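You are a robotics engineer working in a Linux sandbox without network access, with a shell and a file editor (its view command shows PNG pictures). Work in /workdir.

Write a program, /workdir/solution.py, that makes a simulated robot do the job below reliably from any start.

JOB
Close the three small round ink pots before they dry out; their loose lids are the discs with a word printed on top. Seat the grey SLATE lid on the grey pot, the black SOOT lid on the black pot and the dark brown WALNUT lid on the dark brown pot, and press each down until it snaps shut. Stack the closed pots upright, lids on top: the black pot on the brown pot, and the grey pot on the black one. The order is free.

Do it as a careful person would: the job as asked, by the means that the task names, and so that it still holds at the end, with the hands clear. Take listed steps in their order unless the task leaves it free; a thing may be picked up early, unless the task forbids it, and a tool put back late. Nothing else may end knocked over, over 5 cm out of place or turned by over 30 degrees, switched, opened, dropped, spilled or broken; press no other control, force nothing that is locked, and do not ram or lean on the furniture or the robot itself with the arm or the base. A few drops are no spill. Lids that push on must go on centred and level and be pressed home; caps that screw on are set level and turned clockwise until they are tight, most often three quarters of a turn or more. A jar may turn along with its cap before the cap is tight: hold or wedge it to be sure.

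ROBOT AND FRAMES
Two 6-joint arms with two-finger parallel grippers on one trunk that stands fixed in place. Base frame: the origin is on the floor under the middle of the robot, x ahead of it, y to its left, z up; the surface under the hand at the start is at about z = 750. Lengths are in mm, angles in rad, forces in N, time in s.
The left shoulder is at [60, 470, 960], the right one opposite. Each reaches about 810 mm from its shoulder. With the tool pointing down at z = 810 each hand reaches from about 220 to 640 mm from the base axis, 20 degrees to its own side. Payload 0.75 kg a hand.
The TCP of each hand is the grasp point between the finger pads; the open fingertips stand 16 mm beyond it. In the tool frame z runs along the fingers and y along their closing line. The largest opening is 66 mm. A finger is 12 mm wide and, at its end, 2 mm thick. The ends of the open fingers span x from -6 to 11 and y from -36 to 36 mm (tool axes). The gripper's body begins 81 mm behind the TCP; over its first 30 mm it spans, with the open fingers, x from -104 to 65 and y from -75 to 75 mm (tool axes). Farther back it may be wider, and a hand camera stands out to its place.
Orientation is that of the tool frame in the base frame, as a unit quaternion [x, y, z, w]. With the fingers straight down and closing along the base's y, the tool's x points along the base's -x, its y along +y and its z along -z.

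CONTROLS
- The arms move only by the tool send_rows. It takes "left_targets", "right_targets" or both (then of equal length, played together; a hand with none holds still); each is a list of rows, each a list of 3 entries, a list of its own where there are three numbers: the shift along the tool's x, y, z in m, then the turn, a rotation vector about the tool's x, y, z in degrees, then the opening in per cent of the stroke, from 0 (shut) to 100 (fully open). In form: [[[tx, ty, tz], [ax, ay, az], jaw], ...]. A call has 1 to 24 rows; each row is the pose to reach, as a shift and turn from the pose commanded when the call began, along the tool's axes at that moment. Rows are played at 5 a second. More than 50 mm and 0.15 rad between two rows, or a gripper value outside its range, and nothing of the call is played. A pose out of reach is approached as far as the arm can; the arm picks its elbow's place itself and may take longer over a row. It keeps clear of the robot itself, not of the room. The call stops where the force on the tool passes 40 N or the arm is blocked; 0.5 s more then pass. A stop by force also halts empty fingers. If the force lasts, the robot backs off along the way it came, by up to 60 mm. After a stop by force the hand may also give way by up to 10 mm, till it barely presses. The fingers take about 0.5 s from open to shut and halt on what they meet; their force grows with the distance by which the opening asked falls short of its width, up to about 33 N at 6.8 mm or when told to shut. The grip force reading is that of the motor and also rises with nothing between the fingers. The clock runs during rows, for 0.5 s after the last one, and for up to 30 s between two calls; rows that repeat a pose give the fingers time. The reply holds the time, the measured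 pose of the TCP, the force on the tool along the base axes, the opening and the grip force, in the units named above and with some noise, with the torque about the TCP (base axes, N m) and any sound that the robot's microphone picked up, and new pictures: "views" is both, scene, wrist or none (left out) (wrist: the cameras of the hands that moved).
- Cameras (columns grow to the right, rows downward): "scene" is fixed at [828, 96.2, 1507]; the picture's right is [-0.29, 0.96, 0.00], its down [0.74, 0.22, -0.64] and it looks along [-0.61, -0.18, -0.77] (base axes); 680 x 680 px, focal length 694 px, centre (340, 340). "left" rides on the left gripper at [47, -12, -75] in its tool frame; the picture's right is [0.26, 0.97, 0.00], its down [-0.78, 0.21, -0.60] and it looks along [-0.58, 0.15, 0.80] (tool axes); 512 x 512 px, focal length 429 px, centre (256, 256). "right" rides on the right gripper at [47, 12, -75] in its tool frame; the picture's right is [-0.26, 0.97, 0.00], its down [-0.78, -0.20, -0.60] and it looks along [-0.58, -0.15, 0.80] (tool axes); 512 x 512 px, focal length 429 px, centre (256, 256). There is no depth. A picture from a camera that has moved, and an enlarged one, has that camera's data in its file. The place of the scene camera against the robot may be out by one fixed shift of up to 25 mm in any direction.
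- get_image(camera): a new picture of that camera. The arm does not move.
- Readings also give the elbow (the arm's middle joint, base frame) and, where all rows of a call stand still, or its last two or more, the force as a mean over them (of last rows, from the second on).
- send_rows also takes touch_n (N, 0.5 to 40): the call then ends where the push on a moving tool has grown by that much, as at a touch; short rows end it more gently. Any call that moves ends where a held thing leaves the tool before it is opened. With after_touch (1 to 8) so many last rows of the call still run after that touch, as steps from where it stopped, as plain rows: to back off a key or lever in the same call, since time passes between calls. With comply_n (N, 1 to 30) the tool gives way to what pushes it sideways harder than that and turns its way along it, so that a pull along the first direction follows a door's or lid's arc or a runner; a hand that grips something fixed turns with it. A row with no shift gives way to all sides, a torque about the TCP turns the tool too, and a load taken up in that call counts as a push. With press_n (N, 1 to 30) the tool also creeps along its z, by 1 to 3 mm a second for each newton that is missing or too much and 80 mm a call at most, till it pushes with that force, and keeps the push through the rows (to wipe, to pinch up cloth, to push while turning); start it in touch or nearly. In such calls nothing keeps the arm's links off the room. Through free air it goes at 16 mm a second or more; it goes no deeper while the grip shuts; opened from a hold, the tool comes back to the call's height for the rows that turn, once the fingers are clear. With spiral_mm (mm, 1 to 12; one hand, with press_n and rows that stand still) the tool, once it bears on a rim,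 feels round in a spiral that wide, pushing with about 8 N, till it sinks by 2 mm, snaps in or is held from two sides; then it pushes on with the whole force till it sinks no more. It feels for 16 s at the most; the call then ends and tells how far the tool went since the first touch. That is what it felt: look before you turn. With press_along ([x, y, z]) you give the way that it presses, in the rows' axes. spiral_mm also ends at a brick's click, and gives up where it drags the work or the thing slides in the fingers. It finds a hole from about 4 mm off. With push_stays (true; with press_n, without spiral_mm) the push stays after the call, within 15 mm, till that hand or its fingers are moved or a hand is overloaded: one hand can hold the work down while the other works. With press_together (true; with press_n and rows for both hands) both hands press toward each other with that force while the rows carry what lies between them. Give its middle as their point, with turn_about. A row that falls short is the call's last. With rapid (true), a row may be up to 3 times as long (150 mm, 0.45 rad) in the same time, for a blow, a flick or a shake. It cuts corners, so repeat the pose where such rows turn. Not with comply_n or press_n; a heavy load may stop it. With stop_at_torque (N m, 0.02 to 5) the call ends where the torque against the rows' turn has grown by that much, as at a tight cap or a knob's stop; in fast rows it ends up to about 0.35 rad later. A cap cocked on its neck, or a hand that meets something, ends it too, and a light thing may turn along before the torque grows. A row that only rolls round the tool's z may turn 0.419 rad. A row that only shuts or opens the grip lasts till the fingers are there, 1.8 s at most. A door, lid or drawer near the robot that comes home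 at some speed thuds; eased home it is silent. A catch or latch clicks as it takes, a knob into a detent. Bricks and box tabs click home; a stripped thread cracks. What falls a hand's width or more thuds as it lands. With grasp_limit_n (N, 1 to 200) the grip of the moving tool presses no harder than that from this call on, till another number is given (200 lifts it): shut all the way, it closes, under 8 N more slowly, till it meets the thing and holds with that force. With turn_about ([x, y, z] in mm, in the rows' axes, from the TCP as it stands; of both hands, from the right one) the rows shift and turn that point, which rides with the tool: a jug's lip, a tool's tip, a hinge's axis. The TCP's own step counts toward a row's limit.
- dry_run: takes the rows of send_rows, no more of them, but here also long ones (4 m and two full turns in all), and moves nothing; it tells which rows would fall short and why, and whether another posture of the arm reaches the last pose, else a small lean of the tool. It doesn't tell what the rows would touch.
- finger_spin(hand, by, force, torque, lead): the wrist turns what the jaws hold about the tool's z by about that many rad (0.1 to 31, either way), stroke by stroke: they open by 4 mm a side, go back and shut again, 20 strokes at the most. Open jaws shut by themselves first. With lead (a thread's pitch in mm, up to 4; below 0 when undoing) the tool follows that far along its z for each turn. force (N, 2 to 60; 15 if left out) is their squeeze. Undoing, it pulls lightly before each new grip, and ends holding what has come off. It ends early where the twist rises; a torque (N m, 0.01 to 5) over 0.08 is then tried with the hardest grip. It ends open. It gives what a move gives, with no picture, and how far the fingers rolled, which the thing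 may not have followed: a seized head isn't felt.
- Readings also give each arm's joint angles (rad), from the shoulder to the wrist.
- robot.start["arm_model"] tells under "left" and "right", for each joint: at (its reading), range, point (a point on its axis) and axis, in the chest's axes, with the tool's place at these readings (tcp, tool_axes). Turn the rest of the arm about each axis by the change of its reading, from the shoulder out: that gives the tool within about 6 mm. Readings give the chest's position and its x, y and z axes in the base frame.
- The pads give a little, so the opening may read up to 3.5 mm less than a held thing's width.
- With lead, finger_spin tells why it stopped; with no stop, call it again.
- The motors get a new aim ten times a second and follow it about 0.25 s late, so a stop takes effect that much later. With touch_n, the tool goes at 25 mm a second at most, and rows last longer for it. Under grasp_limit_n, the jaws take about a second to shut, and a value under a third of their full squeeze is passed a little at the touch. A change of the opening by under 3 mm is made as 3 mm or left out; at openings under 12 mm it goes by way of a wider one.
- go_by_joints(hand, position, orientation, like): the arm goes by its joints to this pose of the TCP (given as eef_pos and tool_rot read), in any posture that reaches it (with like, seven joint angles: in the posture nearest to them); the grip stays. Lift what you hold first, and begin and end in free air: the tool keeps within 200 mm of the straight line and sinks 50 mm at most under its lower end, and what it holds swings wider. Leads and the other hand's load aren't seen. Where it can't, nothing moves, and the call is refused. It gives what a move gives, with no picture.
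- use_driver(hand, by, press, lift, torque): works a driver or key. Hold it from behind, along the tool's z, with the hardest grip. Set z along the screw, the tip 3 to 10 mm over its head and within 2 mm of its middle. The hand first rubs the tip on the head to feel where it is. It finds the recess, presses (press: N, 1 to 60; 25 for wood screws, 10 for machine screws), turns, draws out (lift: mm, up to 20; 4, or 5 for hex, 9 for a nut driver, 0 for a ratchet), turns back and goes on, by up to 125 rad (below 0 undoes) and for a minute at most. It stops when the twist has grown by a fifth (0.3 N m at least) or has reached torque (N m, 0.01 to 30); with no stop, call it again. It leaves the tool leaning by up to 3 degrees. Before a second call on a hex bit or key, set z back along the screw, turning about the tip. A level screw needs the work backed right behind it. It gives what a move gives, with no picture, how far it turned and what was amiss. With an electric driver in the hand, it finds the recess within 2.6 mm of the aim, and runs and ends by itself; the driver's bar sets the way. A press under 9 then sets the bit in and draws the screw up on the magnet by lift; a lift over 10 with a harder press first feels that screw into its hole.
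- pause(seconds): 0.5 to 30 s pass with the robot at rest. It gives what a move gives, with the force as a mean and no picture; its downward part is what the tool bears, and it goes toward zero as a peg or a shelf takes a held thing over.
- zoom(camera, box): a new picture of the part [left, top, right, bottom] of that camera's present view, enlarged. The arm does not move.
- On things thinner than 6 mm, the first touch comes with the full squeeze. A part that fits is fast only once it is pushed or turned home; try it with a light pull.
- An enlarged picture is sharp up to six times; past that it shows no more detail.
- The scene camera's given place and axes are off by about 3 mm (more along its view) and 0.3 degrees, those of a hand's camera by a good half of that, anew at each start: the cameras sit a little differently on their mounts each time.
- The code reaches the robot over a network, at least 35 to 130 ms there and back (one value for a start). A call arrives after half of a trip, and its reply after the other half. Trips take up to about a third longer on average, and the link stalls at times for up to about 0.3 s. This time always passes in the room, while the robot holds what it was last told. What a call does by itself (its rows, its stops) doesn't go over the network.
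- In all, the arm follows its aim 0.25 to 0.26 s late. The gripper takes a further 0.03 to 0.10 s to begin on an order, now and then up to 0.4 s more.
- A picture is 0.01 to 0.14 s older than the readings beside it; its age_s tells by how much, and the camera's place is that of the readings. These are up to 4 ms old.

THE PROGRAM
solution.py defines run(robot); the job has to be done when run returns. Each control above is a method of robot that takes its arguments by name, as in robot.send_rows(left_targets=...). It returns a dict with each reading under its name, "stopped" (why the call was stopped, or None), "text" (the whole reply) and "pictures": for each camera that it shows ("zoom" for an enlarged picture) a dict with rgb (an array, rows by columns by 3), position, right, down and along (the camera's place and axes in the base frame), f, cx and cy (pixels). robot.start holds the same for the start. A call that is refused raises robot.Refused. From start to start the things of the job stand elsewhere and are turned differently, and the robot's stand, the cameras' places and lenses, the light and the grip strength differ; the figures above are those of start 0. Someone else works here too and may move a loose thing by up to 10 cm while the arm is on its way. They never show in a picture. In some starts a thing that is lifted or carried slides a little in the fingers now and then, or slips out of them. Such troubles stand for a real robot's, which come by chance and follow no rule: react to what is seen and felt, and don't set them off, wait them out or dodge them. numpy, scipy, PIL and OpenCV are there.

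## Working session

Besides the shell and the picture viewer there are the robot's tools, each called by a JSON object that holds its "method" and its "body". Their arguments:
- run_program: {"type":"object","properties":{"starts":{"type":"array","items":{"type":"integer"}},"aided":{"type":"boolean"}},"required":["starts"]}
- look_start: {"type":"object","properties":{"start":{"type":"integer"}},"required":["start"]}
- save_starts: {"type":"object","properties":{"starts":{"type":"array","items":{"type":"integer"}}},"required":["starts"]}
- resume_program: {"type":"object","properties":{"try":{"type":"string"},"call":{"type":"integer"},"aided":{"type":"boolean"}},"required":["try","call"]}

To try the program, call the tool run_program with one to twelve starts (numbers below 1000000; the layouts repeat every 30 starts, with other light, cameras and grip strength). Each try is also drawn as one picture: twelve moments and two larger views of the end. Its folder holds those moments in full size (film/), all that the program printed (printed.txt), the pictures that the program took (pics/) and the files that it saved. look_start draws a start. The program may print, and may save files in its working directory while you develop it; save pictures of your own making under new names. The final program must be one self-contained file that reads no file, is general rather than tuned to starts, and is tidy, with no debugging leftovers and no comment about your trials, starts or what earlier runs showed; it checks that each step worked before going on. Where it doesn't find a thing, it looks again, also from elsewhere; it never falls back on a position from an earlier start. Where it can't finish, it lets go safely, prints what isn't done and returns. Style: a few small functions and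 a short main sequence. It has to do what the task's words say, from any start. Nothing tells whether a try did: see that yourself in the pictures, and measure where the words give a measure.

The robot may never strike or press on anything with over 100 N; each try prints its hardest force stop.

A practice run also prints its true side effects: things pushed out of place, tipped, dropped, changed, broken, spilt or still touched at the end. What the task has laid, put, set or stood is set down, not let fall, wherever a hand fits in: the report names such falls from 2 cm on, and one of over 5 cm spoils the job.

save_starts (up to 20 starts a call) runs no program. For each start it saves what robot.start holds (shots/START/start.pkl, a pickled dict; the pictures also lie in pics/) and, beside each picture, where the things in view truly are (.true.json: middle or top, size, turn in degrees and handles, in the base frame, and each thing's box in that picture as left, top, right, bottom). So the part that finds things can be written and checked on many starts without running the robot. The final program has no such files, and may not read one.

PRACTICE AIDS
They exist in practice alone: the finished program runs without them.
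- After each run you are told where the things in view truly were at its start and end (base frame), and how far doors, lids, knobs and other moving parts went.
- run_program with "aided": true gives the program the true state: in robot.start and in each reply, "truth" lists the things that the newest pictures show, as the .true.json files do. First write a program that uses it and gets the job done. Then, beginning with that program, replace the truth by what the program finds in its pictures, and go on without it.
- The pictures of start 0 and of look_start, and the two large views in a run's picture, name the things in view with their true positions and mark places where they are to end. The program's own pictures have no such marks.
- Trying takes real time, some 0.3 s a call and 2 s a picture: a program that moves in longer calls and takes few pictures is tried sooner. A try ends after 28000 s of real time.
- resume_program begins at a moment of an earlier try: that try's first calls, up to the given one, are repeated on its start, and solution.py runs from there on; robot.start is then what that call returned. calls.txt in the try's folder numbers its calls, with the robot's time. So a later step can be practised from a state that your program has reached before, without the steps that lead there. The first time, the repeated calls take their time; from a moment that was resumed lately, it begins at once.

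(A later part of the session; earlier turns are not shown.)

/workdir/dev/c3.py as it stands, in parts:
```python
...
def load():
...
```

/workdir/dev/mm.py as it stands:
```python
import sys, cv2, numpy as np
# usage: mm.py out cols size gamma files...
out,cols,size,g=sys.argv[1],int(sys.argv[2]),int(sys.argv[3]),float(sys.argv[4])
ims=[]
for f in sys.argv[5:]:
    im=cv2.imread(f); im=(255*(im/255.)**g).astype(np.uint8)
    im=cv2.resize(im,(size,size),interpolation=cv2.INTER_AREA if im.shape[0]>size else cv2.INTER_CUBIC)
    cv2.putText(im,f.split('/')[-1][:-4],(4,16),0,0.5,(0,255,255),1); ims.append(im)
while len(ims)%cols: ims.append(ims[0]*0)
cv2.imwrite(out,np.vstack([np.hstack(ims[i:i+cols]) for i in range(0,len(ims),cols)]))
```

{"method": "run_program", "body": {"starts": [1,2,3,4,6,7,8,9,10,11,13,28], "aided": true}}

```text
start 1: the program ran to its end; ended at 183 s after 148 calls; force stops 0; side effects: ink pot/cap is still touched; picture: runs/014_start1/film.png
truly, at the start (base frame, mm): walnut ink pot middle [448.0, 108.0, 758.0], turned -86.0 degrees; soot ink pot middle [383.0, 7.0, 759.0], turned -163.0 degrees; slate ink pot middle [426.0, -182.0, 757.0], turned -55.0 degrees; walnut ink pot lid middle [310.0, 90.0, 753.0], turned -90.0 degrees; soot ink pot lid middle [310.0, -50.0, 753.0], turned -90.0 degrees; slate ink pot lid middle [310.0, -190.0, 753.0], turned -90.0 degrees; washi tape roll middle [360.0, -310.0, 757.0], turned -90.0 degrees; album tie middle [609.0, -257.0, 753.0]; album tie middle [628.0, -280.0, 753.0]; striped album page middle [660.0, -133.0, 782.0], turned to -0.0 degrees (shut 0.0, open 180.0); olive album page middle [657.0, -133.0, 773.0], turned to -0.0 degrees (shut 0.0, open 180.0);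 lace tag middle [667.0, -122.0, 785.0], turned -44.0 degrees; brown album page middle [658.0, -133.0, 764.0], turned to -0.0 degrees (shut 0.0, open 180.0); paper bag album middle [656.0, -130.0, 767.0], turned -66.0 degrees; grid craft mat middle [659.0, -279.0, 751.0], turned -90.0 degrees; floral pull-out card middle [704.0, -212.0, 785.0], turned -66.0 degrees
truly, at the end (base frame, mm): walnut ink pot middle [446.0, 107.0, 758.0], turned -85.0 degrees; soot ink pot middle [385.0, 8.0, 759.0], turned -163.0 degrees; slate ink pot middle [426.0, -182.0, 757.0], turned -55.0 degrees; walnut ink pot lid middle [446.0, 107.0, 764.0], turned -77.0 degrees; soot ink pot lid middle [385.0, 8.0, 766.0], turned -92.0 degrees; slate ink pot lid middle [423.0, -183.0, 770.0], turned -98.0 degrees; album tie middle [609.0, -257.0, 753.0]; olive album page middle [657.0, -133.0, 773.0], turned to -0.0 degrees (shut 0.0, open 180.0); paper bag album middle [656.0, -130.0, 767.0], turned -66.0 degrees; brown album page middle [658.0, -133.0, 764.0], turned to -0.0 degrees (shut 0.0, open 180.0); striped album page middle [660.0, -133.0, 782.0], turned to -0.0 degrees (shut 0.0, open 180.0); lace tag middle [667.0, -122.0, 785.0], turned -44.0 degrees; grid craft mat middle [659.0, -279.0, 751.0], turned -90.0 degrees; red album page middle [594.0, 13.0, 766.0], turned to 180.5 degrees (shut 0.0, open 180.0); album cover middle [592.0, 13.0, 756.0], turned to 180.5 degrees (shut 0.0, open 180.0); journal card middle [585.0, 29.0, 766.0], turned 114.0 degrees
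truly, parts that move: striped album page turns from 0 (shut) to 180 (open) degrees: -0 at the start, -0 to -0 on the way, -0 at the end; olive album page turns from 0 (shut) to 180 (open) degrees: -0 at the start, -0 to -0 on the way, -0 at the end; brown album page turns from 0 (shut) to 180 (open) degrees: -0 at the start, -0 to -0 on the way, -0 at the end; red album page turns from 0 (shut) to 180 (open) degrees: 180.5 at the start, 180.5 to 180.5 on the way, 180.5 at the end; album cover turns from 0 (shut) to 180 (open) degrees: 180.5 at the start, 180.5 to 180.5 on the way, 180.5 at the end; hole punch lever turns from 0 (shut) to 22 (open) degrees: -0 at the start, -0 to -0 on the way, -0 at the end
the slate pot is not where it was

start 2: the program ran to its end; ended at 40 s after 29 calls; force stops 0; side effects: ink pot/cap is still touched; picture: runs/014_start2/film.png
truly, at the start (base frame, mm): walnut ink pot middle [489.0, 76.0, 758.0], turned -99.0 degrees; soot ink pot middle [490.0, 4.0, 759.0], turned 150.0 degrees; slate ink pot middle [458.0, -197.0, 757.0], turned 160.0 degrees; walnut ink pot lid middle [360.0, 140.0, 753.0], turned -90.0 degrees; soot ink pot lid middle [360.0, 0.0, 753.0], turned -90.0 degrees; slate ink pot lid middle [360.0, -140.0, 753.0], turned -90.0 degrees; washi tape roll middle [410.0, -260.0, 757.0], turned -90.0 degrees; journal card middle [635.0, 79.0, 766.0], turned 114.0 degrees; chipboard card middle [595.0, 295.0, 750.0], turned -87.0 degrees; red album page middle [644.0, 63.0, 766.0], turned to 180.5 degrees (shut 0.0, open 180.0); album tie middle [659.0, -207.0, 753.0]; album tie middle [643.0, 181.0, 752.0]; album cover middle [642.0, 63.0, 756.0], turned to 180.5 degrees (shut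 0.0, open 180.0)
truly, at the end (base frame, mm): walnut ink pot middle [489.0, 76.0, 758.0], turned -99.0 degrees; soot ink pot middle [490.0, 4.0, 759.0], turned 150.0 degrees; slate ink pot middle [458.0, -197.0, 757.0], turned 160.0 degrees; walnut ink pot lid middle [487.0, 79.0, 771.0], turned -86.0 degrees; soot ink pot lid middle [360.0, 0.0, 753.0], turned -90.0 degrees; journal card middle [635.0, 79.0, 766.0], turned 114.0 degrees; red album page middle [644.0, 63.0, 766.0], turned to 180.5 degrees (shut 0.0, open 180.0); album cover middle [642.0, 63.0, 756.0], turned to 180.5 degrees (shut 0.0, open 180.0); slate ink pot lid middle [360.0, -140.0, 753.0], turned -90.0 degrees; paper bag album middle [706.0, -80.0, 767.0], turned -66.0 degrees; lace tag middle [717.0, -72.0, 785.0], turned -44.0 degrees; olive album page middle [707.0, -83.0, 773.0], turned to -0.0 degrees (shut 0.0, open 180.0); brown album page middle [708.0, -83.0, 764.0], turned to -0.0 degrees (shut 0.0, open 180.0); striped album page middle [710.0, -83.0, 782.0], turned to -0.0 degrees (shut 0.0, open 180.0); washi tape roll middle [410.0, -260.0, 757.0], turned -90.0 degrees; eyelet lace middle [757.0, -108.0, 789.0], its own corners [[728.0, -99.0, 794.0], [761.0, -137.0, 789.0], [786.0, -120.0, 790.0], [749.0, -77.0, 793.0]], 72% lying open
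truly, parts that move: red album page turns from 0 (shut) to 180 (open) degrees: 180.5 at the start, 180.5 to 180.5 on the way, 180.5 at the end; album cover turns from 0 (shut) to 180 (open) degrees: 180.5 at the start, 180.5 to 180.5 on the way, 180.5 at the end; striped album page turns from 0 (shut) to 180 (open) degrees: -0 at the start, -0 to -0 on the way, -0 at the end; olive album page turns from 0 (shut) to 180 (open) degrees: -0 at the start, -0 to -0 on the way, -0 at the end; brown album page turns from 0 (shut) to 180 (open) degrees: -0 at the start, -0 to -0 on the way, -0 at the end
the walnut pot is not where it was

start 3: the program ran to its end; ended at 95 s after 77 calls; force stops 0; side effects: ink pot/cap is still touched; picture: runs/014_start3/film.png
truly, at the start (base frame, mm): walnut ink pot middle [443.0, -49.0, 758.0], turned 147.0 degrees; soot ink pot middle [337.0, 14.0, 759.0], turned -66.0 degrees; slate ink pot middle [475.0, -289.0, 757.0], turned 122.0 degrees; walnut ink pot lid middle [360.0, 90.0, 753.0], turned -90.0 degrees; soot ink pot lid middle [360.0, -50.0, 753.0], turned -90.0 degrees; washi tape roll middle [410.0, -310.0, 757.0], turned -90.0 degrees; slate ink pot lid middle [360.0, -190.0, 753.0], turned -90.0 degrees; journal card middle [635.0, 29.0, 766.0], turned 114.0 degrees; red album page middle [644.0, 13.0, 766.0], turned to 180.5 degrees (shut 0.0, open 180.0); album tie middle [643.0, 131.0, 752.0]; chipboard card middle [595.0, 245.0, 750.0], turned -87.0 degrees; album cover middle [642.0, 13.0, 756.0], turned to 180.5 degrees (shut 0.0, open 180.0); album tie middle [659.0, -257.0, 753.0]; album tie middle [662.0, 123.0, 752.0]; album tie middle [678.0, -280.0, 753.0]; grid craft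 mat middle [709.0, -279.0, 751.0], turned -90.0 degrees
truly, at the end (base frame, mm): walnut ink pot middle [443.0, -51.0, 758.0], turned 147.0 degrees; soot ink pot middle [337.0, 14.0, 759.0], turned -66.0 degrees; slate ink pot middle [475.0, -289.0, 757.0], turned 122.0 degrees; walnut ink pot lid middle [443.0, -51.0, 764.0], turned -104.0 degrees; soot ink pot lid middle [336.0, 11.0, 773.0], turned -84.0 degrees; slate ink pot lid middle [360.0, -190.0, 753.0], turned -90.0 degrees; journal card middle [635.0, 29.0, 766.0], turned 114.0 degrees; album cover middle [642.0, 13.0, 756.0], turned to 180.5 degrees (shut 0.0, open 180.0); red album page middle [644.0, 13.0, 766.0], turned to 180.5 degrees (shut 0.0, open 180.0); album tie middle [643.0, 131.0, 752.0]; washi tape roll middle [410.0, -310.0, 757.0], turned -90.0 degrees; album tie middle [662.0, 123.0, 752.0]; chipboard card middle [595.0, 245.0, 750.0], turned -87.0 degrees; paper bag album middle [706.0, -130.0, 767.0], turned -66.0 degrees; olive album page middle [707.0, -133.0, 773.0], turned to -0.0 degrees (shut 0.0, open 180.0); brown album page middle [708.0, -133.0, 764.0], turned to -0.0 degrees (shut 0.0, open 180.0)
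truly, parts that move: red album page turns from 0 (shut) to 180 (open) degrees: 180.5 at the start, 180.5 to 180.5 on the way, 180.5 at the end; album cover turns from 0 (shut) to 180 (open) degrees: 180.5 at the start, 180.5 to 180.5 on the way, 180.5 at the end; striped album page turns from 0 (shut) to 180 (open) degrees: -0 at the start, -0 to -0 on the way, -0 at the end; olive album page turns from 0 (shut) to 180 (open) degrees: -0 at the start, -0 to -0 on the way, -0 at the end; brown album page turns from 0 (shut) to 180 (open) degrees: -0 at the start, -0 to -0 on the way, -0 at the end
the soot pot is not where it was

start 4: the program ran to its end; ended at 79 s after 67 calls; force stops 0; side effects: ink pot/cap is still touched; picture: runs/014_start4/film.png
truly, at the start (base frame, mm): walnut ink pot middle [363.0, 214.0, 758.0], turned 140.0 degrees; soot ink pot middle [373.0, 56.0, 759.0], turned -106.0 degrees; slate ink pot middle [445.0, -110.0, 757.0], turned 172.0 degrees; walnut ink pot lid middle [310.0, 140.0, 753.0], turned -90.0 degrees; soot ink pot lid middle [310.0, 0.0, 753.0], turned -90.0 degrees; slate ink pot lid middle [310.0, -140.0, 753.0], turned -90.0 degrees; washi tape roll middle [360.0, -260.0, 757.0], turned -90.0 degrees; chipboard card middle [545.0, 295.0, 750.0], turned -87.0 degrees; album tie middle [593.0, 181.0, 752.0]; album tie middle [612.0, 173.0, 752.0]; journal card middle [585.0, 79.0, 766.0], turned 114.0 degrees; chipboard tag middle [535.0, 430.0, 750.0], turned -2.0 degrees; red album page middle [594.0, 63.0, 766.0], turned to 180.5 degrees (shut 0.0, open 180.0); album tie middle [609.0, -207.0, 753.0]; album cover middle [592.0, 63.0, 756.0], turned to 180.5 degrees (shut 0.0,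 open 180.0); striped album page middle [660.0, -83.0, 782.0], turned to -0.0 degrees (shut 0.0, open 180.0)
truly, at the end (base frame, mm): walnut ink pot middle [361.0, 213.0, 758.0], turned 141.0 degrees; soot ink pot middle [373.0, 56.0, 759.0], turned -106.0 degrees; slate ink pot middle [445.0, -110.0, 757.0], turned 172.0 degrees; walnut ink pot lid middle [361.0, 213.0, 764.0], turned -78.0 degrees; soot ink pot lid middle [370.0, 60.0, 776.0], turned -80.0 degrees; slate ink pot lid middle [310.0, -140.0, 753.0], turned -90.0 degrees; red album page middle [594.0, 63.0, 766.0], turned to 180.5 degrees (shut 0.0, open 180.0); album cover middle [592.0, 63.0, 756.0], turned to 180.5 degrees (shut 0.0, open 180.0); album tie middle [593.0, 181.0, 752.0]; album tie middle [612.0, 173.0, 752.0]; washi tape roll middle [360.0, -260.0, 757.0], turned -90.0 degrees; paper bag album middle [656.0, -80.0, 767.0], turned -66.0 degrees; olive album page middle [657.0, -83.0, 773.0], turned to -0.0 degrees (shut 0.0, open 180.0); lace tag middle [667.0, -72.0, 785.0], turned -44.0 degrees; brown album page middle [658.0, -83.0, 764.0], turned to -0.0 degrees (shut 0.0, open 180.0); striped album page middle [660.0, -83.0, 782.0], turned to -0.0 degrees (shut 0.0, open 180.0)
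truly, parts that move: red album page turns from 0 (shut) to 180 (open) degrees: 180.5 at the start, 180.5 to 180.5 on the way, 180.5 at the end; album cover turns from 0 (shut) to 180 (open) degrees: 180.5 at the start, 180.5 to 180.5 on the way, 180.5 at the end; striped album page turns from 0 (shut) to 180 (open) degrees: -0 at the start, -0 to -0 on the way, -0 at the end; embosser crank turns from 0 (shut) to 1800 (open) degrees: 0 at the start, 0 to 0 on the way, 0 at the end; olive album page turns from 0 (shut) to 180 (open) degrees: -0 at the start, -0 to -0 on the way, -0 at the end; brown album page turns from 0 (shut) to 180 (open) degrees: -0 at the start, -0 to -0 on the way, -0 at the end
the soot pot is not where it was

start 6: the program ran to its end; ended at 23 s after 15 calls; force stops 0; side effects: none; picture: runs/014_start6/film.png
truly, at the start (base frame, mm): walnut ink pot middle [437.0, 85.0, 758.0], turned -78.0 degrees; soot ink pot middle [414.0, -20.0, 759.0], turned 10.0 degrees; slate ink pot middle [378.0, -175.0, 757.0], turned 100.0 degrees; walnut ink pot lid middle [310.0, 90.0, 753.0], turned -90.0 degrees; soot ink pot lid middle [310.0, -50.0, 753.0], turned -90.0 degrees; chipboard card middle [545.0, 245.0, 750.0], turned -87.0 degrees; album tie middle [593.0, 131.0, 752.0]; slate ink pot lid middle [310.0, -190.0, 753.0], turned -90.0 degrees; album tie middle [612.0, 123.0, 752.0]; journal card middle [585.0, 29.0, 766.0], turned 114.0 degrees; red album page middle [594.0, 13.0, 766.0], turned to 180.5 degrees (shut 0.0, open 180.0); album cover middle [592.0, 13.0, 756.0], turned to 180.5 degrees (shut 0.0, open 180.0); washi tape roll middle [360.0, -310.0, 757.0], turned -90.0 degrees; chipboard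 tag middle [535.0, 380.0, 750.0], turned -2.0 degrees; chipboard card middle [640.0, 250.0, 750.0], turned -94.0 degrees; chipboard tag middle [645.0, 380.0, 750.0], turned 3.0 degrees
truly, at the end (base frame, mm): walnut ink pot middle [452.0, 165.0, 758.0], turned -72.0 degrees; soot ink pot middle [414.0, -20.0, 759.0], turned 10.0 degrees; slate ink pot middle [378.0, -175.0, 757.0], turned 100.0 degrees; walnut ink pot lid middle [310.0, 90.0, 753.0], turned -90.0 degrees; soot ink pot lid middle [310.0, -50.0, 753.0], turned -90.0 degrees; journal card middle [585.0, 29.0, 766.0], turned 114.0 degrees; album tie middle [593.0, 131.0, 752.0]; red album page middle [594.0, 13.0, 766.0], turned to 180.5 degrees (shut 0.0, open 180.0); album cover middle [592.0, 13.0, 756.0], turned to 180.5 degrees (shut 0.0, open 180.0); album tie middle [612.0, 123.0, 752.0]; chipboard card middle [545.0, 245.0, 750.0], turned -87.0 degrees; washi tape roll middle [360.0, -310.0, 757.0], turned -90.0 degrees; lace tag middle [667.0, -122.0, 785.0], turned -44.0 degrees; paper bag album middle [656.0, -130.0, 767.0], turned -66.0 degrees; olive album page middle [657.0, -133.0, 773.0], turned to -0.0 degrees (shut 0.0, open 180.0); slate ink pot lid middle [310.0, -190.0, 753.0], turned -90.0 degrees
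truly, parts that move: red album page turns from 0 (shut) to 180 (open) degrees: 180.5 at the start, 180.5 to 180.5 on the way, 180.5 at the end; album cover turns from 0 (shut) to 180 (open) degrees: 180.5 at the start, 180.5 to 180.5 on the way, 180.5 at the end; striped album page turns from 0 (shut) to 180 (open) degrees: -0 at the start, -0 to -0 on the way, -0 at the end; olive album page turns from 0 (shut) to 180 (open) degrees: -0 at the start, -0 to -0 on the way, -0 at the end
it is not where it was

start 7: the program ran to its end; ended at 161 s after 128 calls; force stops 0; side effects: ink pot/cap is still touched; picture: runs/014_start7/film.png
truly, at the start (base frame, mm): walnut ink pot middle [558.0, 136.0, 758.0], turned 92.0 degrees; soot ink pot middle [483.0, 27.0, 759.0], turned 15.0 degrees; slate ink pot middle [433.0, -122.0, 757.0], turned -145.0 degrees; walnut ink pot lid middle [410.0, 90.0, 753.0], turned -90.0 degrees; soot ink pot lid middle [410.0, -50.0, 753.0], turned -90.0 degrees; slate ink pot lid middle [410.0, -190.0, 753.0], turned -90.0 degrees; washi tape roll middle [460.0, -310.0, 757.0], turned -90.0 degrees; chipboard card middle [645.0, 245.0, 750.0], turned -87.0 degrees; chipboard tag middle [635.0, 380.0, 750.0], turned -2.0 degrees; album tie middle [693.0, 131.0, 752.0]; journal card middle [685.0, 30.0, 766.0], turned 114.0 degrees; red album page middle [694.0, 13.0, 766.0], turned to 180.5 degrees (shut 0.0, open 180.0); album tie middle [709.0, -257.0, 753.0]; album cover middle [692.0, 13.0, 756.0], turned to 180.5 degrees (shut 0.0, open 180.0); album tie middle [712.0, 124.0, 752.0]; striped album page middle [760.0, -133.0, 782.0], turned to -0.0 degrees (shut 0.0, open 180.0)
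truly, at the end (base frame, mm): walnut ink pot middle [556.0, 139.0, 758.0], turned 93.0 degrees; soot ink pot middle [484.0, 32.0, 759.0], turned 11.0 degrees; slate ink pot middle [433.0, -122.0, 757.0], turned -145.0 degrees; walnut ink pot lid middle [556.0, 139.0, 764.0], turned -75.0 degrees; soot ink pot lid middle [484.0, 32.0, 766.0], turned -81.0 degrees; slate ink pot lid middle [430.0, -122.0, 770.0], turned -86.0 degrees; journal card middle [685.0, 30.0, 766.0], turned 114.0 degrees; album cover middle [692.0, 13.0, 756.0], turned to 180.5 degrees (shut 0.0, open 180.0); red album page middle [694.0, 13.0, 766.0], turned to 180.5 degrees (shut 0.0, open 180.0); album tie middle [709.0, -257.0, 753.0]; paper bag album middle [756.0, -130.0, 767.0], turned -66.0 degrees; olive album page middle [757.0, -133.0, 773.0], turned to -0.0 degrees (shut 0.0, open 180.0); brown album page middle [758.0, -133.0, 764.0], turned to -0.0 degrees (shut 0.0, open 180.0); striped album page middle [760.0, -133.0, 782.0], turned to -0.0 degrees (shut 0.0, open 180.0); album tie middle [728.0, -280.0, 753.0]; grid craft mat middle [759.0, -279.0, 751.0], turned -90.0 degrees
truly, parts that move: red album page turns from 0 (shut) to 180 (open) degrees: 180.5 at the start, 180.5 to 180.5 on the way, 180.5 at the end; album cover turns from 0 (shut) to 180 (open) degrees: 180.5 at the start, 180.5 to 180.5 on the way, 180.5 at the end; striped album page turns from 0 (shut) to 180 (open) degrees: -0 at the start, -0 to -0 on the way, -0 at the end; olive album page turns from 0 (shut) to 180 (open) degrees: -0 at the start, -0 to -0 on the way, -0 at the end; brown album page turns from 0 (shut) to 180 (open) degrees: -0 at the start, -0 to -0 on the way, -0 at the end
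the slate pot is not where it was

start 8: the program ran to its end; ended at 39 s after 30 calls; force stops 0; side effects: ink pot/cap is still touched; picture: runs/014_start8/film.png
truly, at the start (base frame, mm): walnut ink pot middle [468.0, 15.0, 758.0], turned -9.0 degrees; soot ink pot middle [465.0, -69.0, 759.0], turned 68.0 degrees; slate ink pot middle [512.0, -254.0, 757.0], turned -68.0 degrees; walnut ink pot lid middle [360.0, 90.0, 753.0], turned -90.0 degrees; soot ink pot lid middle [360.0, -50.0, 753.0], turned -90.0 degrees; slate ink pot lid middle [360.0, -190.0, 753.0], turned -90.0 degrees; washi tape roll middle [410.0, -310.0, 757.0], turned -90.0 degrees; journal card middle [635.0, 29.0, 766.0], turned 114.0 degrees; red album page middle [644.0, 13.0, 766.0], turned to 180.5 degrees (shut 0.0, open 180.0); album cover middle [642.0, 13.0, 756.0], turned to 180.5 degrees (shut 0.0, open 180.0); album tie middle [643.0, 131.0, 752.0]; album tie middle [662.0, 123.0, 752.0]; chipboard card middle [595.0, 245.0, 750.0], turned -87.0 degrees; lace tag middle [717.0, -122.0, 785.0], turned -44.0 degrees; striped album page middle [710.0, -133.0, 782.0], turned to -0.0 degrees (shut 0.0, open 180.0); olive album page middle [707.0, -133.0, 773.0], turned to -0.0 degrees (shut 0.0, open 180.0)
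truly, at the end (base frame, mm): walnut ink pot middle [468.0, 15.0, 758.0], turned -9.0 degrees; soot ink pot middle [465.0, -69.0, 759.0], turned 68.0 degrees; slate ink pot middle [512.0, -254.0, 757.0], turned -68.0 degrees; walnut ink pot lid middle [463.0, 20.0, 774.0], turned -86.0 degrees; soot ink pot lid middle [360.0, -50.0, 753.0], turned -90.0 degrees; journal card middle [635.0, 29.0, 766.0], turned 114.0 degrees; red album page middle [644.0, 13.0, 766.0], turned to 180.5 degrees (shut 0.0, open 180.0); album cover middle [642.0, 13.0, 756.0], turned to 180.5 degrees (shut 0.0, open 180.0); album tie middle [643.0, 131.0, 752.0]; album tie middle [662.0, 123.0, 752.0]; slate ink pot lid middle [360.0, -190.0, 753.0], turned -90.0 degrees; washi tape roll middle [410.0, -310.0, 757.0], turned -90.0 degrees; paper bag album middle [706.0, -130.0, 767.0], turned -66.0 degrees; lace tag middle [717.0, -122.0, 785.0], turned -44.0 degrees; olive album page middle [707.0, -133.0, 773.0], turned to -0.0 degrees (shut 0.0, open 180.0); brown album page middle [708.0, -133.0, 764.0], turned to -0.0 degrees (shut 0.0, open 180.0)
truly, parts that move: red album page turns from 0 (shut) to 180 (open) degrees: 180.5 at the start, 180.5 to 180.5 on the way, 180.5 at the end; album cover turns from 0 (shut) to 180 (open) degrees: 180.5 at the start, 180.5 to 180.5 on the way, 180.5 at the end; striped album page turns from 0 (shut) to 180 (open) degrees: -0 at the start, -0 to -0 on the way, -0 at the end; olive album page turns from 0 (shut) to 180 (open) degrees: -0 at the start, -0 to -0 on the way, -0 at the end; brown album page turns from 0 (shut) to 180 (open) degrees: -0 at the start, -0 to -0 on the way, -0 at the end
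the walnut pot is not where it was

start 9: the program ran to its end; ended at 187 s after 155 calls; force stops 0; side effects: ink pot is still touched; ink pot/cap is still touched; picture: runs/014_start9/film.png
truly, at the start (base frame, mm): walnut ink pot middle [382.0, 25.0, 758.0], turned 62.0 degrees; soot ink pot middle [456.0, -91.0, 759.0], turned 128.0 degrees; slate ink pot middle [344.0, -284.0, 757.0], turned 49.0 degrees; walnut ink pot lid middle [360.0, 90.0, 753.0], turned -90.0 degrees; soot ink pot lid middle [360.0, -50.0, 753.0], turned -90.0 degrees; washi tape roll middle [410.0, -310.0, 757.0], turned -90.0 degrees; slate ink pot lid middle [360.0, -190.0, 753.0], turned -90.0 degrees; album tie middle [659.0, -257.0, 753.0]; album tie middle [678.0, -280.0, 753.0]; journal card middle [635.0, 29.0, 766.0], turned 114.0 degrees; red album page middle [644.0, 13.0, 766.0], turned to 180.5 degrees (shut 0.0, open 180.0); album cover middle [642.0, 13.0, 756.0], turned to 180.5 degrees (shut 0.0, open 180.0); album tie middle [643.0, 131.0, 752.0]; chipboard card middle [595.0, 245.0, 750.0], turned -87.0 degrees; grid craft mat middle [709.0, -279.0, 751.0], turned -90.0 degrees; album tie middle [662.0, 123.0, 752.0]
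truly, at the end (base frame, mm): walnut ink pot middle [382.0, 24.0, 758.0], turned 62.0 degrees; soot ink pot middle [380.0, 20.0, 780.0], turned 142.0 degrees; slate ink pot middle [344.0, -283.0, 757.0], turned 52.0 degrees; walnut ink pot lid middle [382.0, 24.0, 764.0], turned -92.0 degrees; soot ink pot lid middle [380.0, 20.0, 788.0], turned -86.0 degrees; journal card middle [635.0, 29.0, 766.0], turned 114.0 degrees; red album page middle [644.0, 13.0, 766.0], turned to 180.5 degrees (shut 0.0, open 180.0); album cover middle [642.0, 13.0, 756.0], turned to 180.5 degrees (shut 0.0, open 180.0); album tie middle [643.0, 131.0, 752.0]; album tie middle [662.0, 123.0, 752.0]; slate ink pot lid middle [344.0, -283.0, 762.0], turned -100.0 degrees; chipboard card middle [595.0, 245.0, 750.0], turned -87.0 degrees; washi tape roll middle [410.0, -310.0, 757.0], turned -90.0 degrees; paper bag album middle [706.0, -130.0, 767.0], turned -66.0 degrees; olive album page middle [707.0, -133.0, 773.0], turned to -0.0 degrees (shut 0.0, open 180.0); lace tag middle [717.0, -122.0, 785.0], turned -44.0 degrees
truly, parts that move: red album page turns from 0 (shut) to 180 (open) degrees: 180.5 at the start, 180.5 to 180.5 on the way, 180.5 at the end; album cover turns from 0 (shut) to 180 (open) degrees: 180.5 at the start, 180.5 to 180.5 on the way, 180.5 at the end; striped album page turns from 0 (shut) to 180 (open) degrees: -0 at the start, -0 to -0 on the way, -0 at the end; olive album page turns from 0 (shut) to 180 (open) degrees: -0 at the start, -0 to -0 on the way, -0 at the end; brown album page turns from 0 (shut) to 180 (open) degrees: -0 at the start, -0 to -0 on the way, -0 at the end
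the walnut lid is not where it was

start 10: the program ran to its end; ended at 27 s after 19 calls; force stops 0; side effects: none; picture: runs/014_start10/film.png
truly, at the start (base frame, mm): walnut ink pot middle [339.0, 206.0, 758.0], turned -44.0 degrees; soot ink pot middle [471.0, -28.0, 759.0], turned -57.0 degrees; slate ink pot middle [506.0, -106.0, 757.0], turned -67.0 degrees; walnut ink pot lid middle [360.0, 140.0, 753.0], turned -90.0 degrees; soot ink pot lid middle [360.0, 0.0, 753.0], turned -90.0 degrees; slate ink pot lid middle [360.0, -140.0, 753.0], turned -90.0 degrees; washi tape roll middle [410.0, -260.0, 757.0], turned -90.0 degrees; journal card middle [635.0, 79.0, 766.0], turned 114.0 degrees; red album page middle [644.0, 63.0, 766.0], turned to 180.5 degrees (shut 0.0, open 180.0); chipboard card middle [595.0, 295.0, 750.0], turned -87.0 degrees; album cover middle [642.0, 63.0, 756.0], turned to 180.5 degrees (shut 0.0, open 180.0); album tie middle [643.0, 181.0, 752.0]; album tie middle [659.0, -207.0, 753.0]; album tie middle [662.0, 173.0, 752.0]
truly, at the end (base frame, mm): walnut ink pot middle [350.0, 302.0, 758.0], turned -43.0 degrees; soot ink pot middle [471.0, -28.0, 759.0], turned -57.0 degrees; slate ink pot middle [506.0, -106.0, 757.0], turned -67.0 degrees; walnut ink pot lid middle [360.0, 140.0, 753.0], turned -90.0 degrees; soot ink pot lid middle [360.0, 0.0, 753.0], turned -90.0 degrees; chipboard card middle [595.0, 295.0, 750.0], turned -87.0 degrees; washi tape roll middle [410.0, -260.0, 757.0], turned -90.0 degrees; album tie middle [643.0, 181.0, 752.0]; journal card middle [635.0, 79.0, 766.0], turned 114.0 degrees; album tie middle [662.0, 173.0, 752.0]; album cover middle [642.0,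 63.0, 756.0], turned to 180.5 degrees (shut 0.0, open 180.0); red album page middle [644.0, 63.0, 766.0], turned to 180.5 degrees (shut 0.0, open 180.0); slate ink pot lid middle [360.0, -140.0, 753.0], turned -90.0 degrees; rubber stamp middle [575.0, -525.0, 764.0], turned -84.0 degrees; rubber stamp middle [635.0, -522.0, 764.0], turned -95.0 degrees
truly, parts that move: red album page turns from 0 (shut) to 180 (open) degrees: 180.5 at the start, 180.5 to 180.5 on the way, 180.5 at the end; album cover turns from 0 (shut) to 180 (open) degrees: 180.5 at the start, 180.5 to 180.5 on the way, 180.5 at the end
it is not where it was

start 11: the program ran to its end; ended at 92 s after 71 calls; force stops 0; side effects: ink pot/cap is still touched; picture: runs/014_start11/film.png
truly, at the start (base frame, mm): walnut ink pot middle [452.0, 48.0, 758.0], turned 107.0 degrees; soot ink pot middle [445.0, -34.0, 759.0], turned -156.0 degrees; slate ink pot middle [481.0, -319.0, 757.0], turned 139.0 degrees; walnut ink pot lid middle [360.0, 90.0, 753.0], turned -90.0 degrees; soot ink pot lid middle [360.0, -50.0, 753.0], turned -90.0 degrees; washi tape roll middle [410.0, -310.0, 757.0], turned -90.0 degrees; slate ink pot lid middle [360.0, -190.0, 753.0], turned -90.0 degrees; album tie middle [659.0, -257.0, 753.0]; journal card middle [635.0, 30.0, 766.0], turned 114.0 degrees; album tie middle [678.0, -280.0, 753.0]; red album page middle [644.0, 13.0, 766.0], turned to 180.5 degrees (shut 0.0, open 180.0); album cover middle [642.0, 13.0, 756.0], turned to 180.5 degrees (shut 0.0, open 180.0); chipboard card middle [595.0, 245.0, 750.0], turned -87.0 degrees; album tie middle [643.0, 131.0, 752.0]; album tie middle [662.0, 124.0, 752.0]; grid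 craft mat middle [709.0, -279.0, 751.0], turned -90.0 degrees
truly, at the end (base frame, mm): walnut ink pot middle [451.0, 48.0, 758.0], turned 107.0 degrees; soot ink pot middle [445.0, -34.0, 759.0], turned -156.0 degrees; slate ink pot middle [481.0, -319.0, 757.0], turned 139.0 degrees; walnut ink pot lid middle [451.0, 48.0, 764.0], turned -86.0 degrees; soot ink pot lid middle [442.0, -37.0, 775.0], turned -95.0 degrees; slate ink pot lid middle [360.0, -190.0, 753.0], turned -90.0 degrees; journal card middle [635.0, 30.0, 766.0], turned 114.0 degrees; red album page middle [644.0, 13.0, 766.0], turned to 180.5 degrees (shut 0.0, open 180.0); album cover middle [642.0, 13.0, 756.0], turned to 180.5 degrees (shut 0.0, open 180.0); album tie middle [643.0, 131.0, 752.0]; album tie middle [662.0, 124.0, 752.0]; washi tape roll middle [410.0, -310.0, 757.0], turned -90.0 degrees; paper bag album middle [706.0, -130.0, 767.0], turned -66.0 degrees; olive album page middle [707.0, -133.0, 773.0], turned to -0.0 degrees (shut 0.0, open 180.0); brown album page middle [708.0, -133.0, 764.0], turned to -0.0 degrees (shut 0.0, open 180.0); striped album page middle [710.0, -133.0, 782.0], turned to -0.0 degrees (shut 0.0, open 180.0)
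truly, parts that move: red album page turns from 0 (shut) to 180 (open) degrees: 180.5 at the start, 180.5 to 180.5 on the way, 180.5 at the end; album cover turns from 0 (shut) to 180 (open) degrees: 180.5 at the start, 180.5 to 180.5 on the way, 180.5 at the end; striped album page turns from 0 (shut) to 180 (open) degrees: -0 at the start, -0 to -0 on the way, -0 at the end; olive album page turns from 0 (shut) to 180 (open) degrees: -0 at the start, -0 to -0 on the way, -0 at the end; brown album page turns from 0 (shut) to 180 (open) degrees: -0 at the start, -0 to -0 on the way, -0 at the end
the soot pot is not where it was

start 13: the program ran to its end; ended at 147 s after 121 calls; force stops 0; side effects: ink pot/cap is still touched; picture: runs/014_start13/film.png
truly, at the start (base frame, mm): walnut ink pot middle [510.0, 3.0, 758.0], turned 158.0 degrees; soot ink pot middle [428.0, -116.0, 759.0], turned -153.0 degrees; slate ink pot middle [540.0, -120.0, 757.0], turned -170.0 degrees; walnut ink pot lid middle [410.0, 90.0, 753.0], turned -90.0 degrees; soot ink pot lid middle [410.0, -50.0, 753.0], turned -90.0 degrees; slate ink pot lid middle [410.0, -190.0, 753.0], turned -90.0 degrees; washi tape roll middle [460.0, -310.0, 757.0], turned -90.0 degrees; album tie middle [709.0, -257.0, 753.0]; chipboard card middle [645.0, 245.0, 750.0], turned -87.0 degrees; journal card middle [685.0, 29.0, 766.0], turned 114.0 degrees; red album page middle [694.0, 13.0, 766.0], turned to 180.5 degrees (shut 0.0, open 180.0); album tie middle [693.0, 131.0, 752.0]; album cover middle [692.0, 13.0, 756.0], turned to 180.5 degrees (shut 0.0, open 180.0); album tie middle [728.0, -280.0, 753.0]; striped album page middle [760.0, -133.0, 782.0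], turned to -0.0 degrees (shut 0.0, open 180.0); olive album page middle [757.0, -133.0, 773.0], turned to -0.0 degrees (shut 0.0, open 180.0)
truly, at the end (base frame, mm): walnut ink pot middle [508.0, 4.0, 758.0], turned 158.0 degrees; soot ink pot middle [427.0, -116.0, 759.0], turned -153.0 degrees; slate ink pot middle [540.0, -120.0, 757.0], turned -170.0 degrees; walnut ink pot lid middle [508.0, 4.0, 764.0], turned -88.0 degrees; soot ink pot lid middle [427.0, -116.0, 766.0], turned -96.0 degrees; slate ink pot lid middle [536.0, -123.0, 770.0], turned -92.0 degrees; red album page middle [694.0, 13.0, 766.0], turned to 180.5 degrees (shut 0.0, open 180.0); album cover middle [692.0, 13.0, 756.0], turned to 180.5 degrees (shut 0.0, open 180.0); journal card middle [685.0, 29.0, 766.0], turned 114.0 degrees; paper bag album middle [756.0, -130.0, 767.0], turned -66.0 degrees; olive album page middle [757.0, -133.0, 773.0], turned to -0.0 degrees (shut 0.0, open 180.0); brown album page middle [758.0, -133.0, 764.0], turned to -0.0 degrees (shut 0.0, open 180.0); album tie middle [709.0, -257.0, 753.0]; striped album page middle [760.0, -133.0, 782.0], turned to -0.0 degrees (shut 0.0, open 180.0); lace tag middle [767.0, -122.0, 785.0], turned -44.0 degrees; eyelet lace middle [807.0, -158.0, 789.0], its own corners [[778.0, -149.0, 794.0], [811.0, -187.0, 789.0], [836.0, -170.0, 790.0], [799.0, -127.0, 793.0]], 72% lying open
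truly, parts that move: red album page turns from 0 (shut) to 180 (open) degrees: 180.5 at the start, 180.5 to 180.5 on the way, 180.5 at the end; album cover turns from 0 (shut) to 180 (open) degrees: 180.5 at the start, 180.5 to 180.5 on the way, 180.5 at the end; striped album page turns from 0 (shut) to 180 (open) degrees: -0 at the start, -0 to -0 on the way, -0 at the end; olive album page turns from 0 (shut) to 180 (open) degrees: -0 at the start, -0 to -0 on the way, -0 at the end; brown album page turns from 0 (shut) to 180 (open) degrees: -0 at the start, -0 to -0 on the way, -0 at the end
the slate pot is not where it was

start 28: the program ran to its end; ended at 39 s after 28 calls; force stops 0; side effects: ink pot/cap is still touched; picture: runs/014_start28/film.png
truly, at the start (base frame, mm): walnut ink pot middle [509.0, -18.0, 758.0], turned -78.0 degrees; soot ink pot middle [503.0, -85.0, 759.0], turned 30.0 degrees; slate ink pot middle [483.0, -201.0, 757.0], turned 174.0 degrees; walnut ink pot lid middle [410.0, 90.0, 753.0], turned -90.0 degrees; soot ink pot lid middle [410.0, -50.0, 753.0], turned -90.0 degrees; slate ink pot lid middle [410.0, -190.0, 753.0], turned -90.0 degrees; washi tape roll middle [460.0, -310.0, 757.0], turned -90.0 degrees; chipboard card middle [645.0, 245.0, 750.0], turned -87.0 degrees; album tie middle [693.0, 131.0, 752.0]; journal card middle [685.0, 29.0, 766.0], turned 114.0 degrees; red album page middle [694.0, 13.0, 766.0], turned to 180.5 degrees (shut 0.0, open 180.0); album tie middle [712.0, 123.0, 752.0]; album cover middle [692.0, 13.0, 756.0], turned to 180.5 degrees (shut 0.0, open 180.0); chipboard tag middle [635.0, 380.0, 750.0], turned -2.0 degrees; album tie middle [709.0,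 -257.0, 753.0]; chipboard card middle [740.0, 250.0, 750.0], turned -94.0 degrees
truly, at the end (base frame, mm): walnut ink pot middle [509.0, -18.0, 758.0], turned -78.0 degrees; soot ink pot middle [503.0, -85.0, 759.0], turned 30.0 degrees; walnut ink pot lid middle [498.0, -29.0, 775.0], turned -103.0 degrees; soot ink pot lid middle [410.0, -50.0, 753.0], turned -90.0 degrees; slate ink pot lid middle [410.0, -190.0, 753.0], turned -90.0 degrees; journal card middle [685.0, 29.0, 766.0], turned 114.0 degrees; red album page middle [694.0, 13.0, 766.0], turned to 180.5 degrees (shut 0.0, open 180.0); album cover middle [692.0, 13.0, 756.0], turned to 180.5 degrees (shut 0.0, open 180.0); album tie middle [693.0, 131.0, 752.0]; album tie middle [712.0, 123.0, 752.0]; paper bag album middle [756.0, -130.0, 767.0], turned -66.0 degrees; olive album page middle [757.0, -133.0, 773.0], turned to -0.0 degrees (shut 0.0, open 180.0); brown album page middle [758.0, -133.0, 764.0], turned to -0.0 degrees (shut 0.0, open 180.0); striped album page middle [760.0, -133.0, 782.0], turned to -0.0 degrees (shut 0.0, open 180.0); lace tag middle [767.0, -122.0, 785.0], turned -44.0 degrees; washi tape roll middle [460.0, -310.0, 757.0], turned -90.0 degrees
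truly, parts that move: red album page turns from 0 (shut) to 180 (open) degrees: 180.5 at the start, 180.5 to 180.5 on the way, 180.5 at the end; album cover turns from 0 (shut) to 180 (open) degrees: 180.5 at the start, 180.5 to 180.5 on the way, 180.5 at the end; striped album page turns from 0 (shut) to 180 (open) degrees: -0 at the start, -0 to -0 on the way, -0 at the end; olive album page turns from 0 (shut) to 180 (open) degrees: -0 at the start, -0 to -0 on the way, -0 at the end; brown album page turns from 0 (shut) to 180 (open) degrees: -0 at the start, -0 to -0 on the way, -0 at the end
the walnut pot is not where it was
```

```bash
cd /workdir; for d in runs/013_start0 runs/014_*; do echo $d $(grep 'fit sight_under' $d/log.txt | sed 's/.*sight_under \(h[0-9]*\).*score/\1/' | tr '\n' ' '); done; F=""; for s in 1 2 3 4 7 8 9 11 13 28; do f=$(ls runs/014_start$s/f*_sight.jpg | tail -1); F="$F $f"; done; python3 dev/mm.py dev/m.png 4 400 1 $F
```

```text
runs/013_start0 h16 0.62 h18 0.36 h14 0.55 h18 0.55 h38 0.66
runs/014_start1 h16 0.61 h18 0.60 h14 0.00
runs/014_start10
runs/014_start11 h16 0.56 h18 0.00
runs/014_start13 h16 0.54 h18 0.59 h14 0.06
runs/014_start2 h16 0.12
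runs/014_start28 h16 0.00
runs/014_start3 h16 0.61 h18 0.00
runs/014_start4 h16 0.65 h18 0.00
runs/014_start6
runs/014_start7 h16 0.70 h18 0.52 h14 0.00
runs/014_start8 h16 0.24
runs/014_start9 h16 0.60 h18 0.57 h14 0.53 h18 0.00
```

View /workdir/dev/m.png

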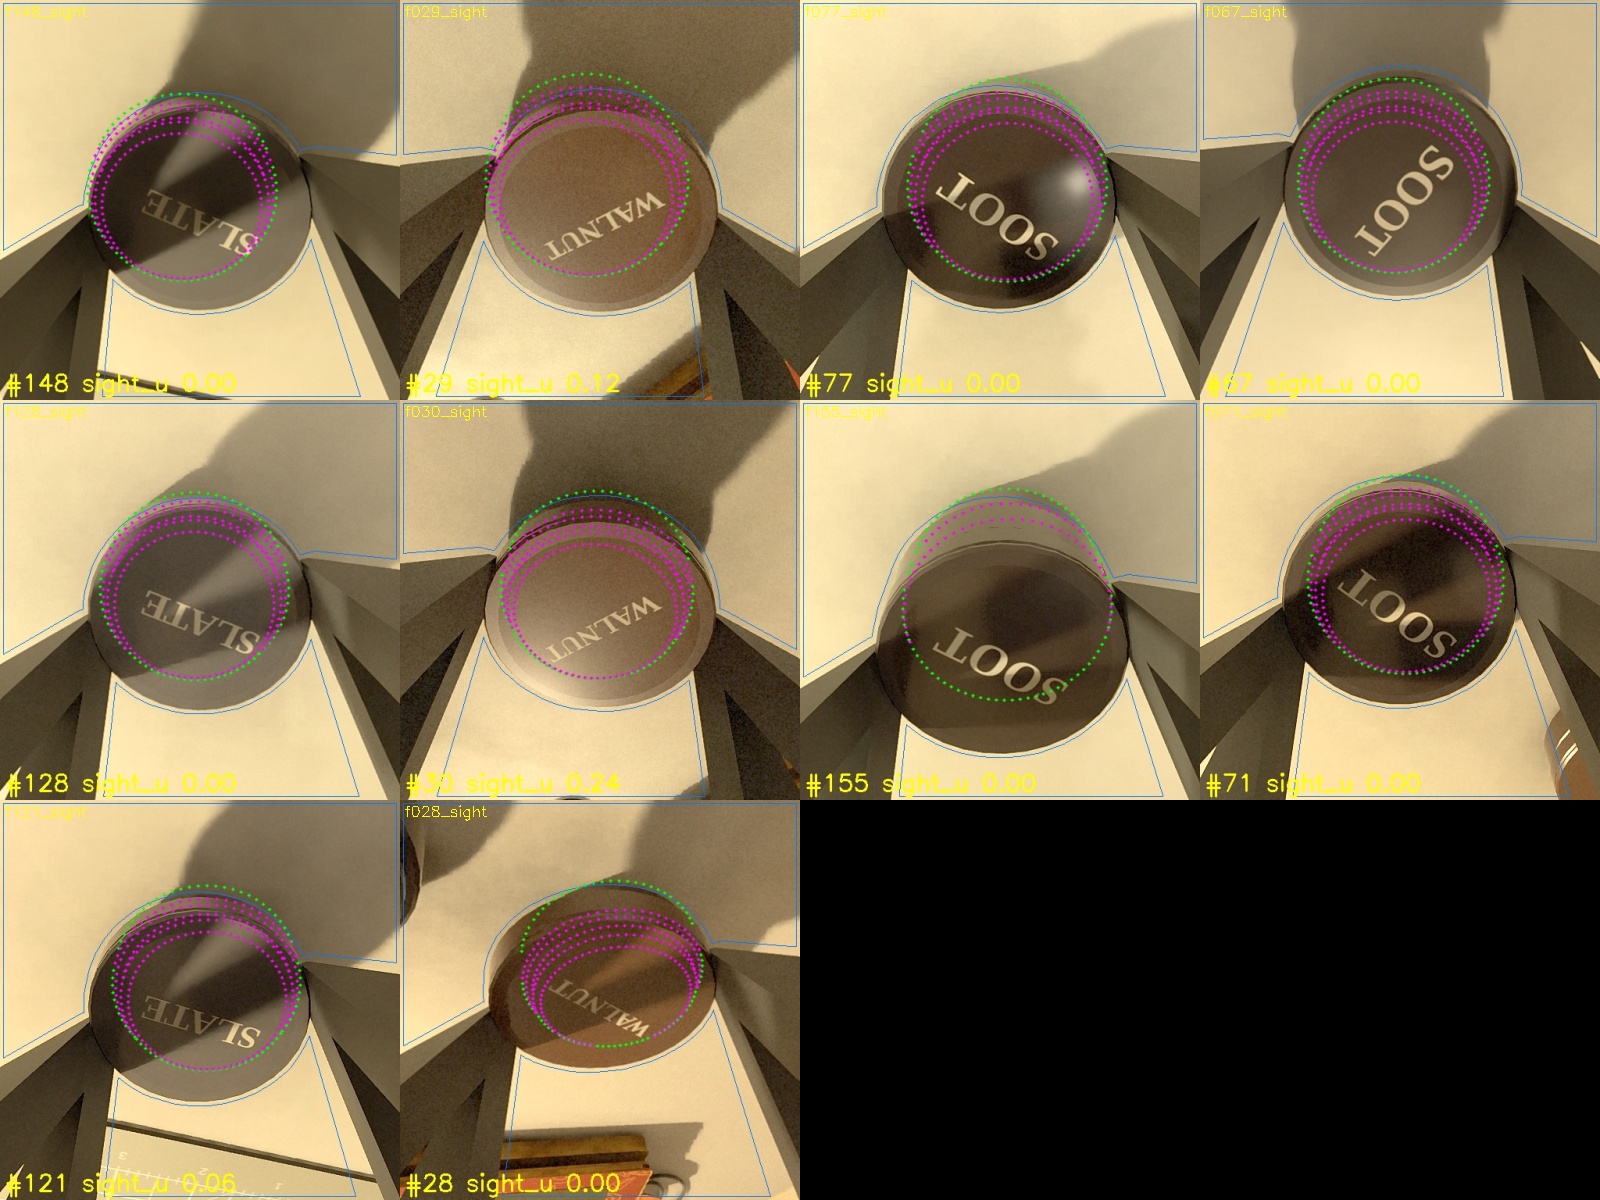

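```bash
cd /workdir; grep -h 'fit sight_under' runs/013_start0/log.txt runs/014_*/log.txt | awk '$NF>0.3' | sed 's/.*\] d //; s/tilt.*score//' | tr '\n' ';'; echo
cat > dev/d3.py <<'E'
import pickle, numpy as np, sys, glob
np.set_printoptions(precision=1, suppress=True, linewidth=220)
R=[]
for k,d in enumerate(sorted(glob.glob('runs/01[134]_*/joints.pkl'))):
    for r in pickle.load(open(d,'rb')):
        p=r['path']
        if len(p)==0 or 'put_on' in r['ctx'] and (len(p)>1 and 'carry' not in r['ctx'] or np.abs(r['lead']).min()<1e-4): continue
        pp=np.vstack([r['c0'],p]); last=pp[-1]-pp[-2] if len(p)>1 else r['q']-r['q0']
        J=r['J']; R.append(dict(run=k,side=r['side'],last=last*1e3,lag=(p[-1]-r['q'])*1e3,g=J[2],n=len(p),mv=(r['q']-r['q0'])*1e3))
pickle.dump(R,open('dev/lag.pkl','wb'))
for j in range(6):
    for lo,hi in ((-500,-50),(-50,-20),(-20,-5),(5,20),(20,50),(50,500)):
        S=[r for r in R if lo<r['last'][j]<hi]
        if len(S)<8: continue
        y=np.array([r['lag'][j] for r in S]); g=np.array([abs(r['g'][j]) for r in S])
        A=np.c_[np.ones(len(S)),(g-g.mean())/100]; c=np.linalg.lstsq(A,y,rcond=None)[0]; res=y-A@c
        grp=np.array([r['run']*2+(r['side']=='left') for r in S]); res2=res.copy()
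        for u in set(grp): res2[grp==u]-=res[grp==u].mean()
        print(j,(lo,hi),len(S),'mean %.1f sd %.1f | arm %.0f slope/100mm %.1f res %.1f within %.1f'%(y.mean(),y.std(),g.mean(),c[1],res.std(),res2.std()*np.sqrt(len(S)/max(len(S)-len(set(grp)),1))))
E
python3 dev/d3.py
```

```text
[-0.3 -0.1 -0.1]  0.62;[-0.2 -0.  -0.1]  0.36;[-0.2 -0.1 -0.1]  0.55;[ 0.1 -0.3 -0.1]  0.55;[-0.1 -0.3 -0.3]  0.66;[-0.4  0.2 -0.1]  0.61;[-1.1 -0.  -0.1]  0.60;[-0.1  0.4 -0.1]  0.56;[-0.6 -0.3  0.1]  0.54;[-0.3  0.4 -0.2]  0.59;[-0.1 -0.   0. ]  0.61;[-0.8  0.2 -0. ]  0.65;[-0.3  0.3 -0.3]  0.70;[0.  0.  0.1]  0.52;[-0.3  0.1 -0.1]  0.60;[-0.6 -0.5  0.2]  0.57;[-0.7 -0.2  0. ]  0.53;
0 (-20, -5) 17 mean -1.9 sd 1.9 | arm 0 slope/100mm 0.0 res 1.9 within 1.8
0 (5, 20) 9 mean 2.6 sd 2.1 | arm 0 slope/100mm 0.0 res 2.1 within 0.6
1 (-50, -20) 17 mean -27.8 sd 6.5 | arm 465 slope/100mm -8.7 res 4.9 within 4.2
1 (-20, -5) 28 mean -34.2 sd 8.6 | arm 540 slope/100mm -10.3 res 6.8 within 4.7
1 (5, 20) 61 mean 8.0 sd 5.3 | arm 522 slope/100mm -3.6 res 4.7 within 2.6
1 (20, 50) 81 mean 8.0 sd 5.6 | arm 540 slope/100mm -4.0 res 5.0 within 4.2
1 (50, 500) 46 mean 12.2 sd 4.7 | arm 470 slope/100mm -3.0 res 4.3 within 3.4
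2 (-50, -20) 18 mean 0.9 sd 7.7 | arm 273 slope/100mm 0.1 res 7.7 within 7.7
2 (-20, -5) 41 mean -4.0 sd 7.5 | arm 270 slope/100mm 8.6 res 6.7 within 5.5
2 (5, 20) 100 mean 8.9 sd 7.2 | arm 258 slope/100mm -0.7 res 7.2 within 6.2
2 (20, 50) 54 mean 8.3 sd 9.0 | arm 287 slope/100mm -0.6 res 9.0 within 8.6
3 (-20, -5) 28 mean 0.6 sd 7.7 | arm 6 slope/100mm 48.2 res 7.5 within 5.4
3 (5, 20) 35 mean 1.6 sd 5.5 | arm 4 slope/100mm 8.2 res 5.5 within 4.4
4 (-500, -50) 72 mean -6.6 sd 5.5 | arm 19 slope/100mm -3.0 res 5.5 within 5.7
4 (-50, -20) 62 mean -6.2 sd 5.7 | arm 15 slope/100mm 6.4 res 5.6 within 4.7
4 (-20, -5) 74 mean -5.8 sd 5.1 | arm 17 slope/100mm -2.9 res 5.0 within 5.3
4 (5, 20) 21 mean -3.3 sd 8.8 | arm 32 slope/100mm -19.8 res 7.6 within 9.5
4 (20, 50) 35 mean 1.8 sd 5.7 | arm 18 slope/100mm -0.9 res 5.7 within 6.6
5 (-20, -5) 42 mean -2.4 sd 4.6 | arm 0 slope/100mm -1210.9 res 4.6 within 4.8
5 (5, 20) 42 mean 0.1 sd 4.3 | arm 0 slope/100mm -8881.3 res 4.3 within 4.1
```

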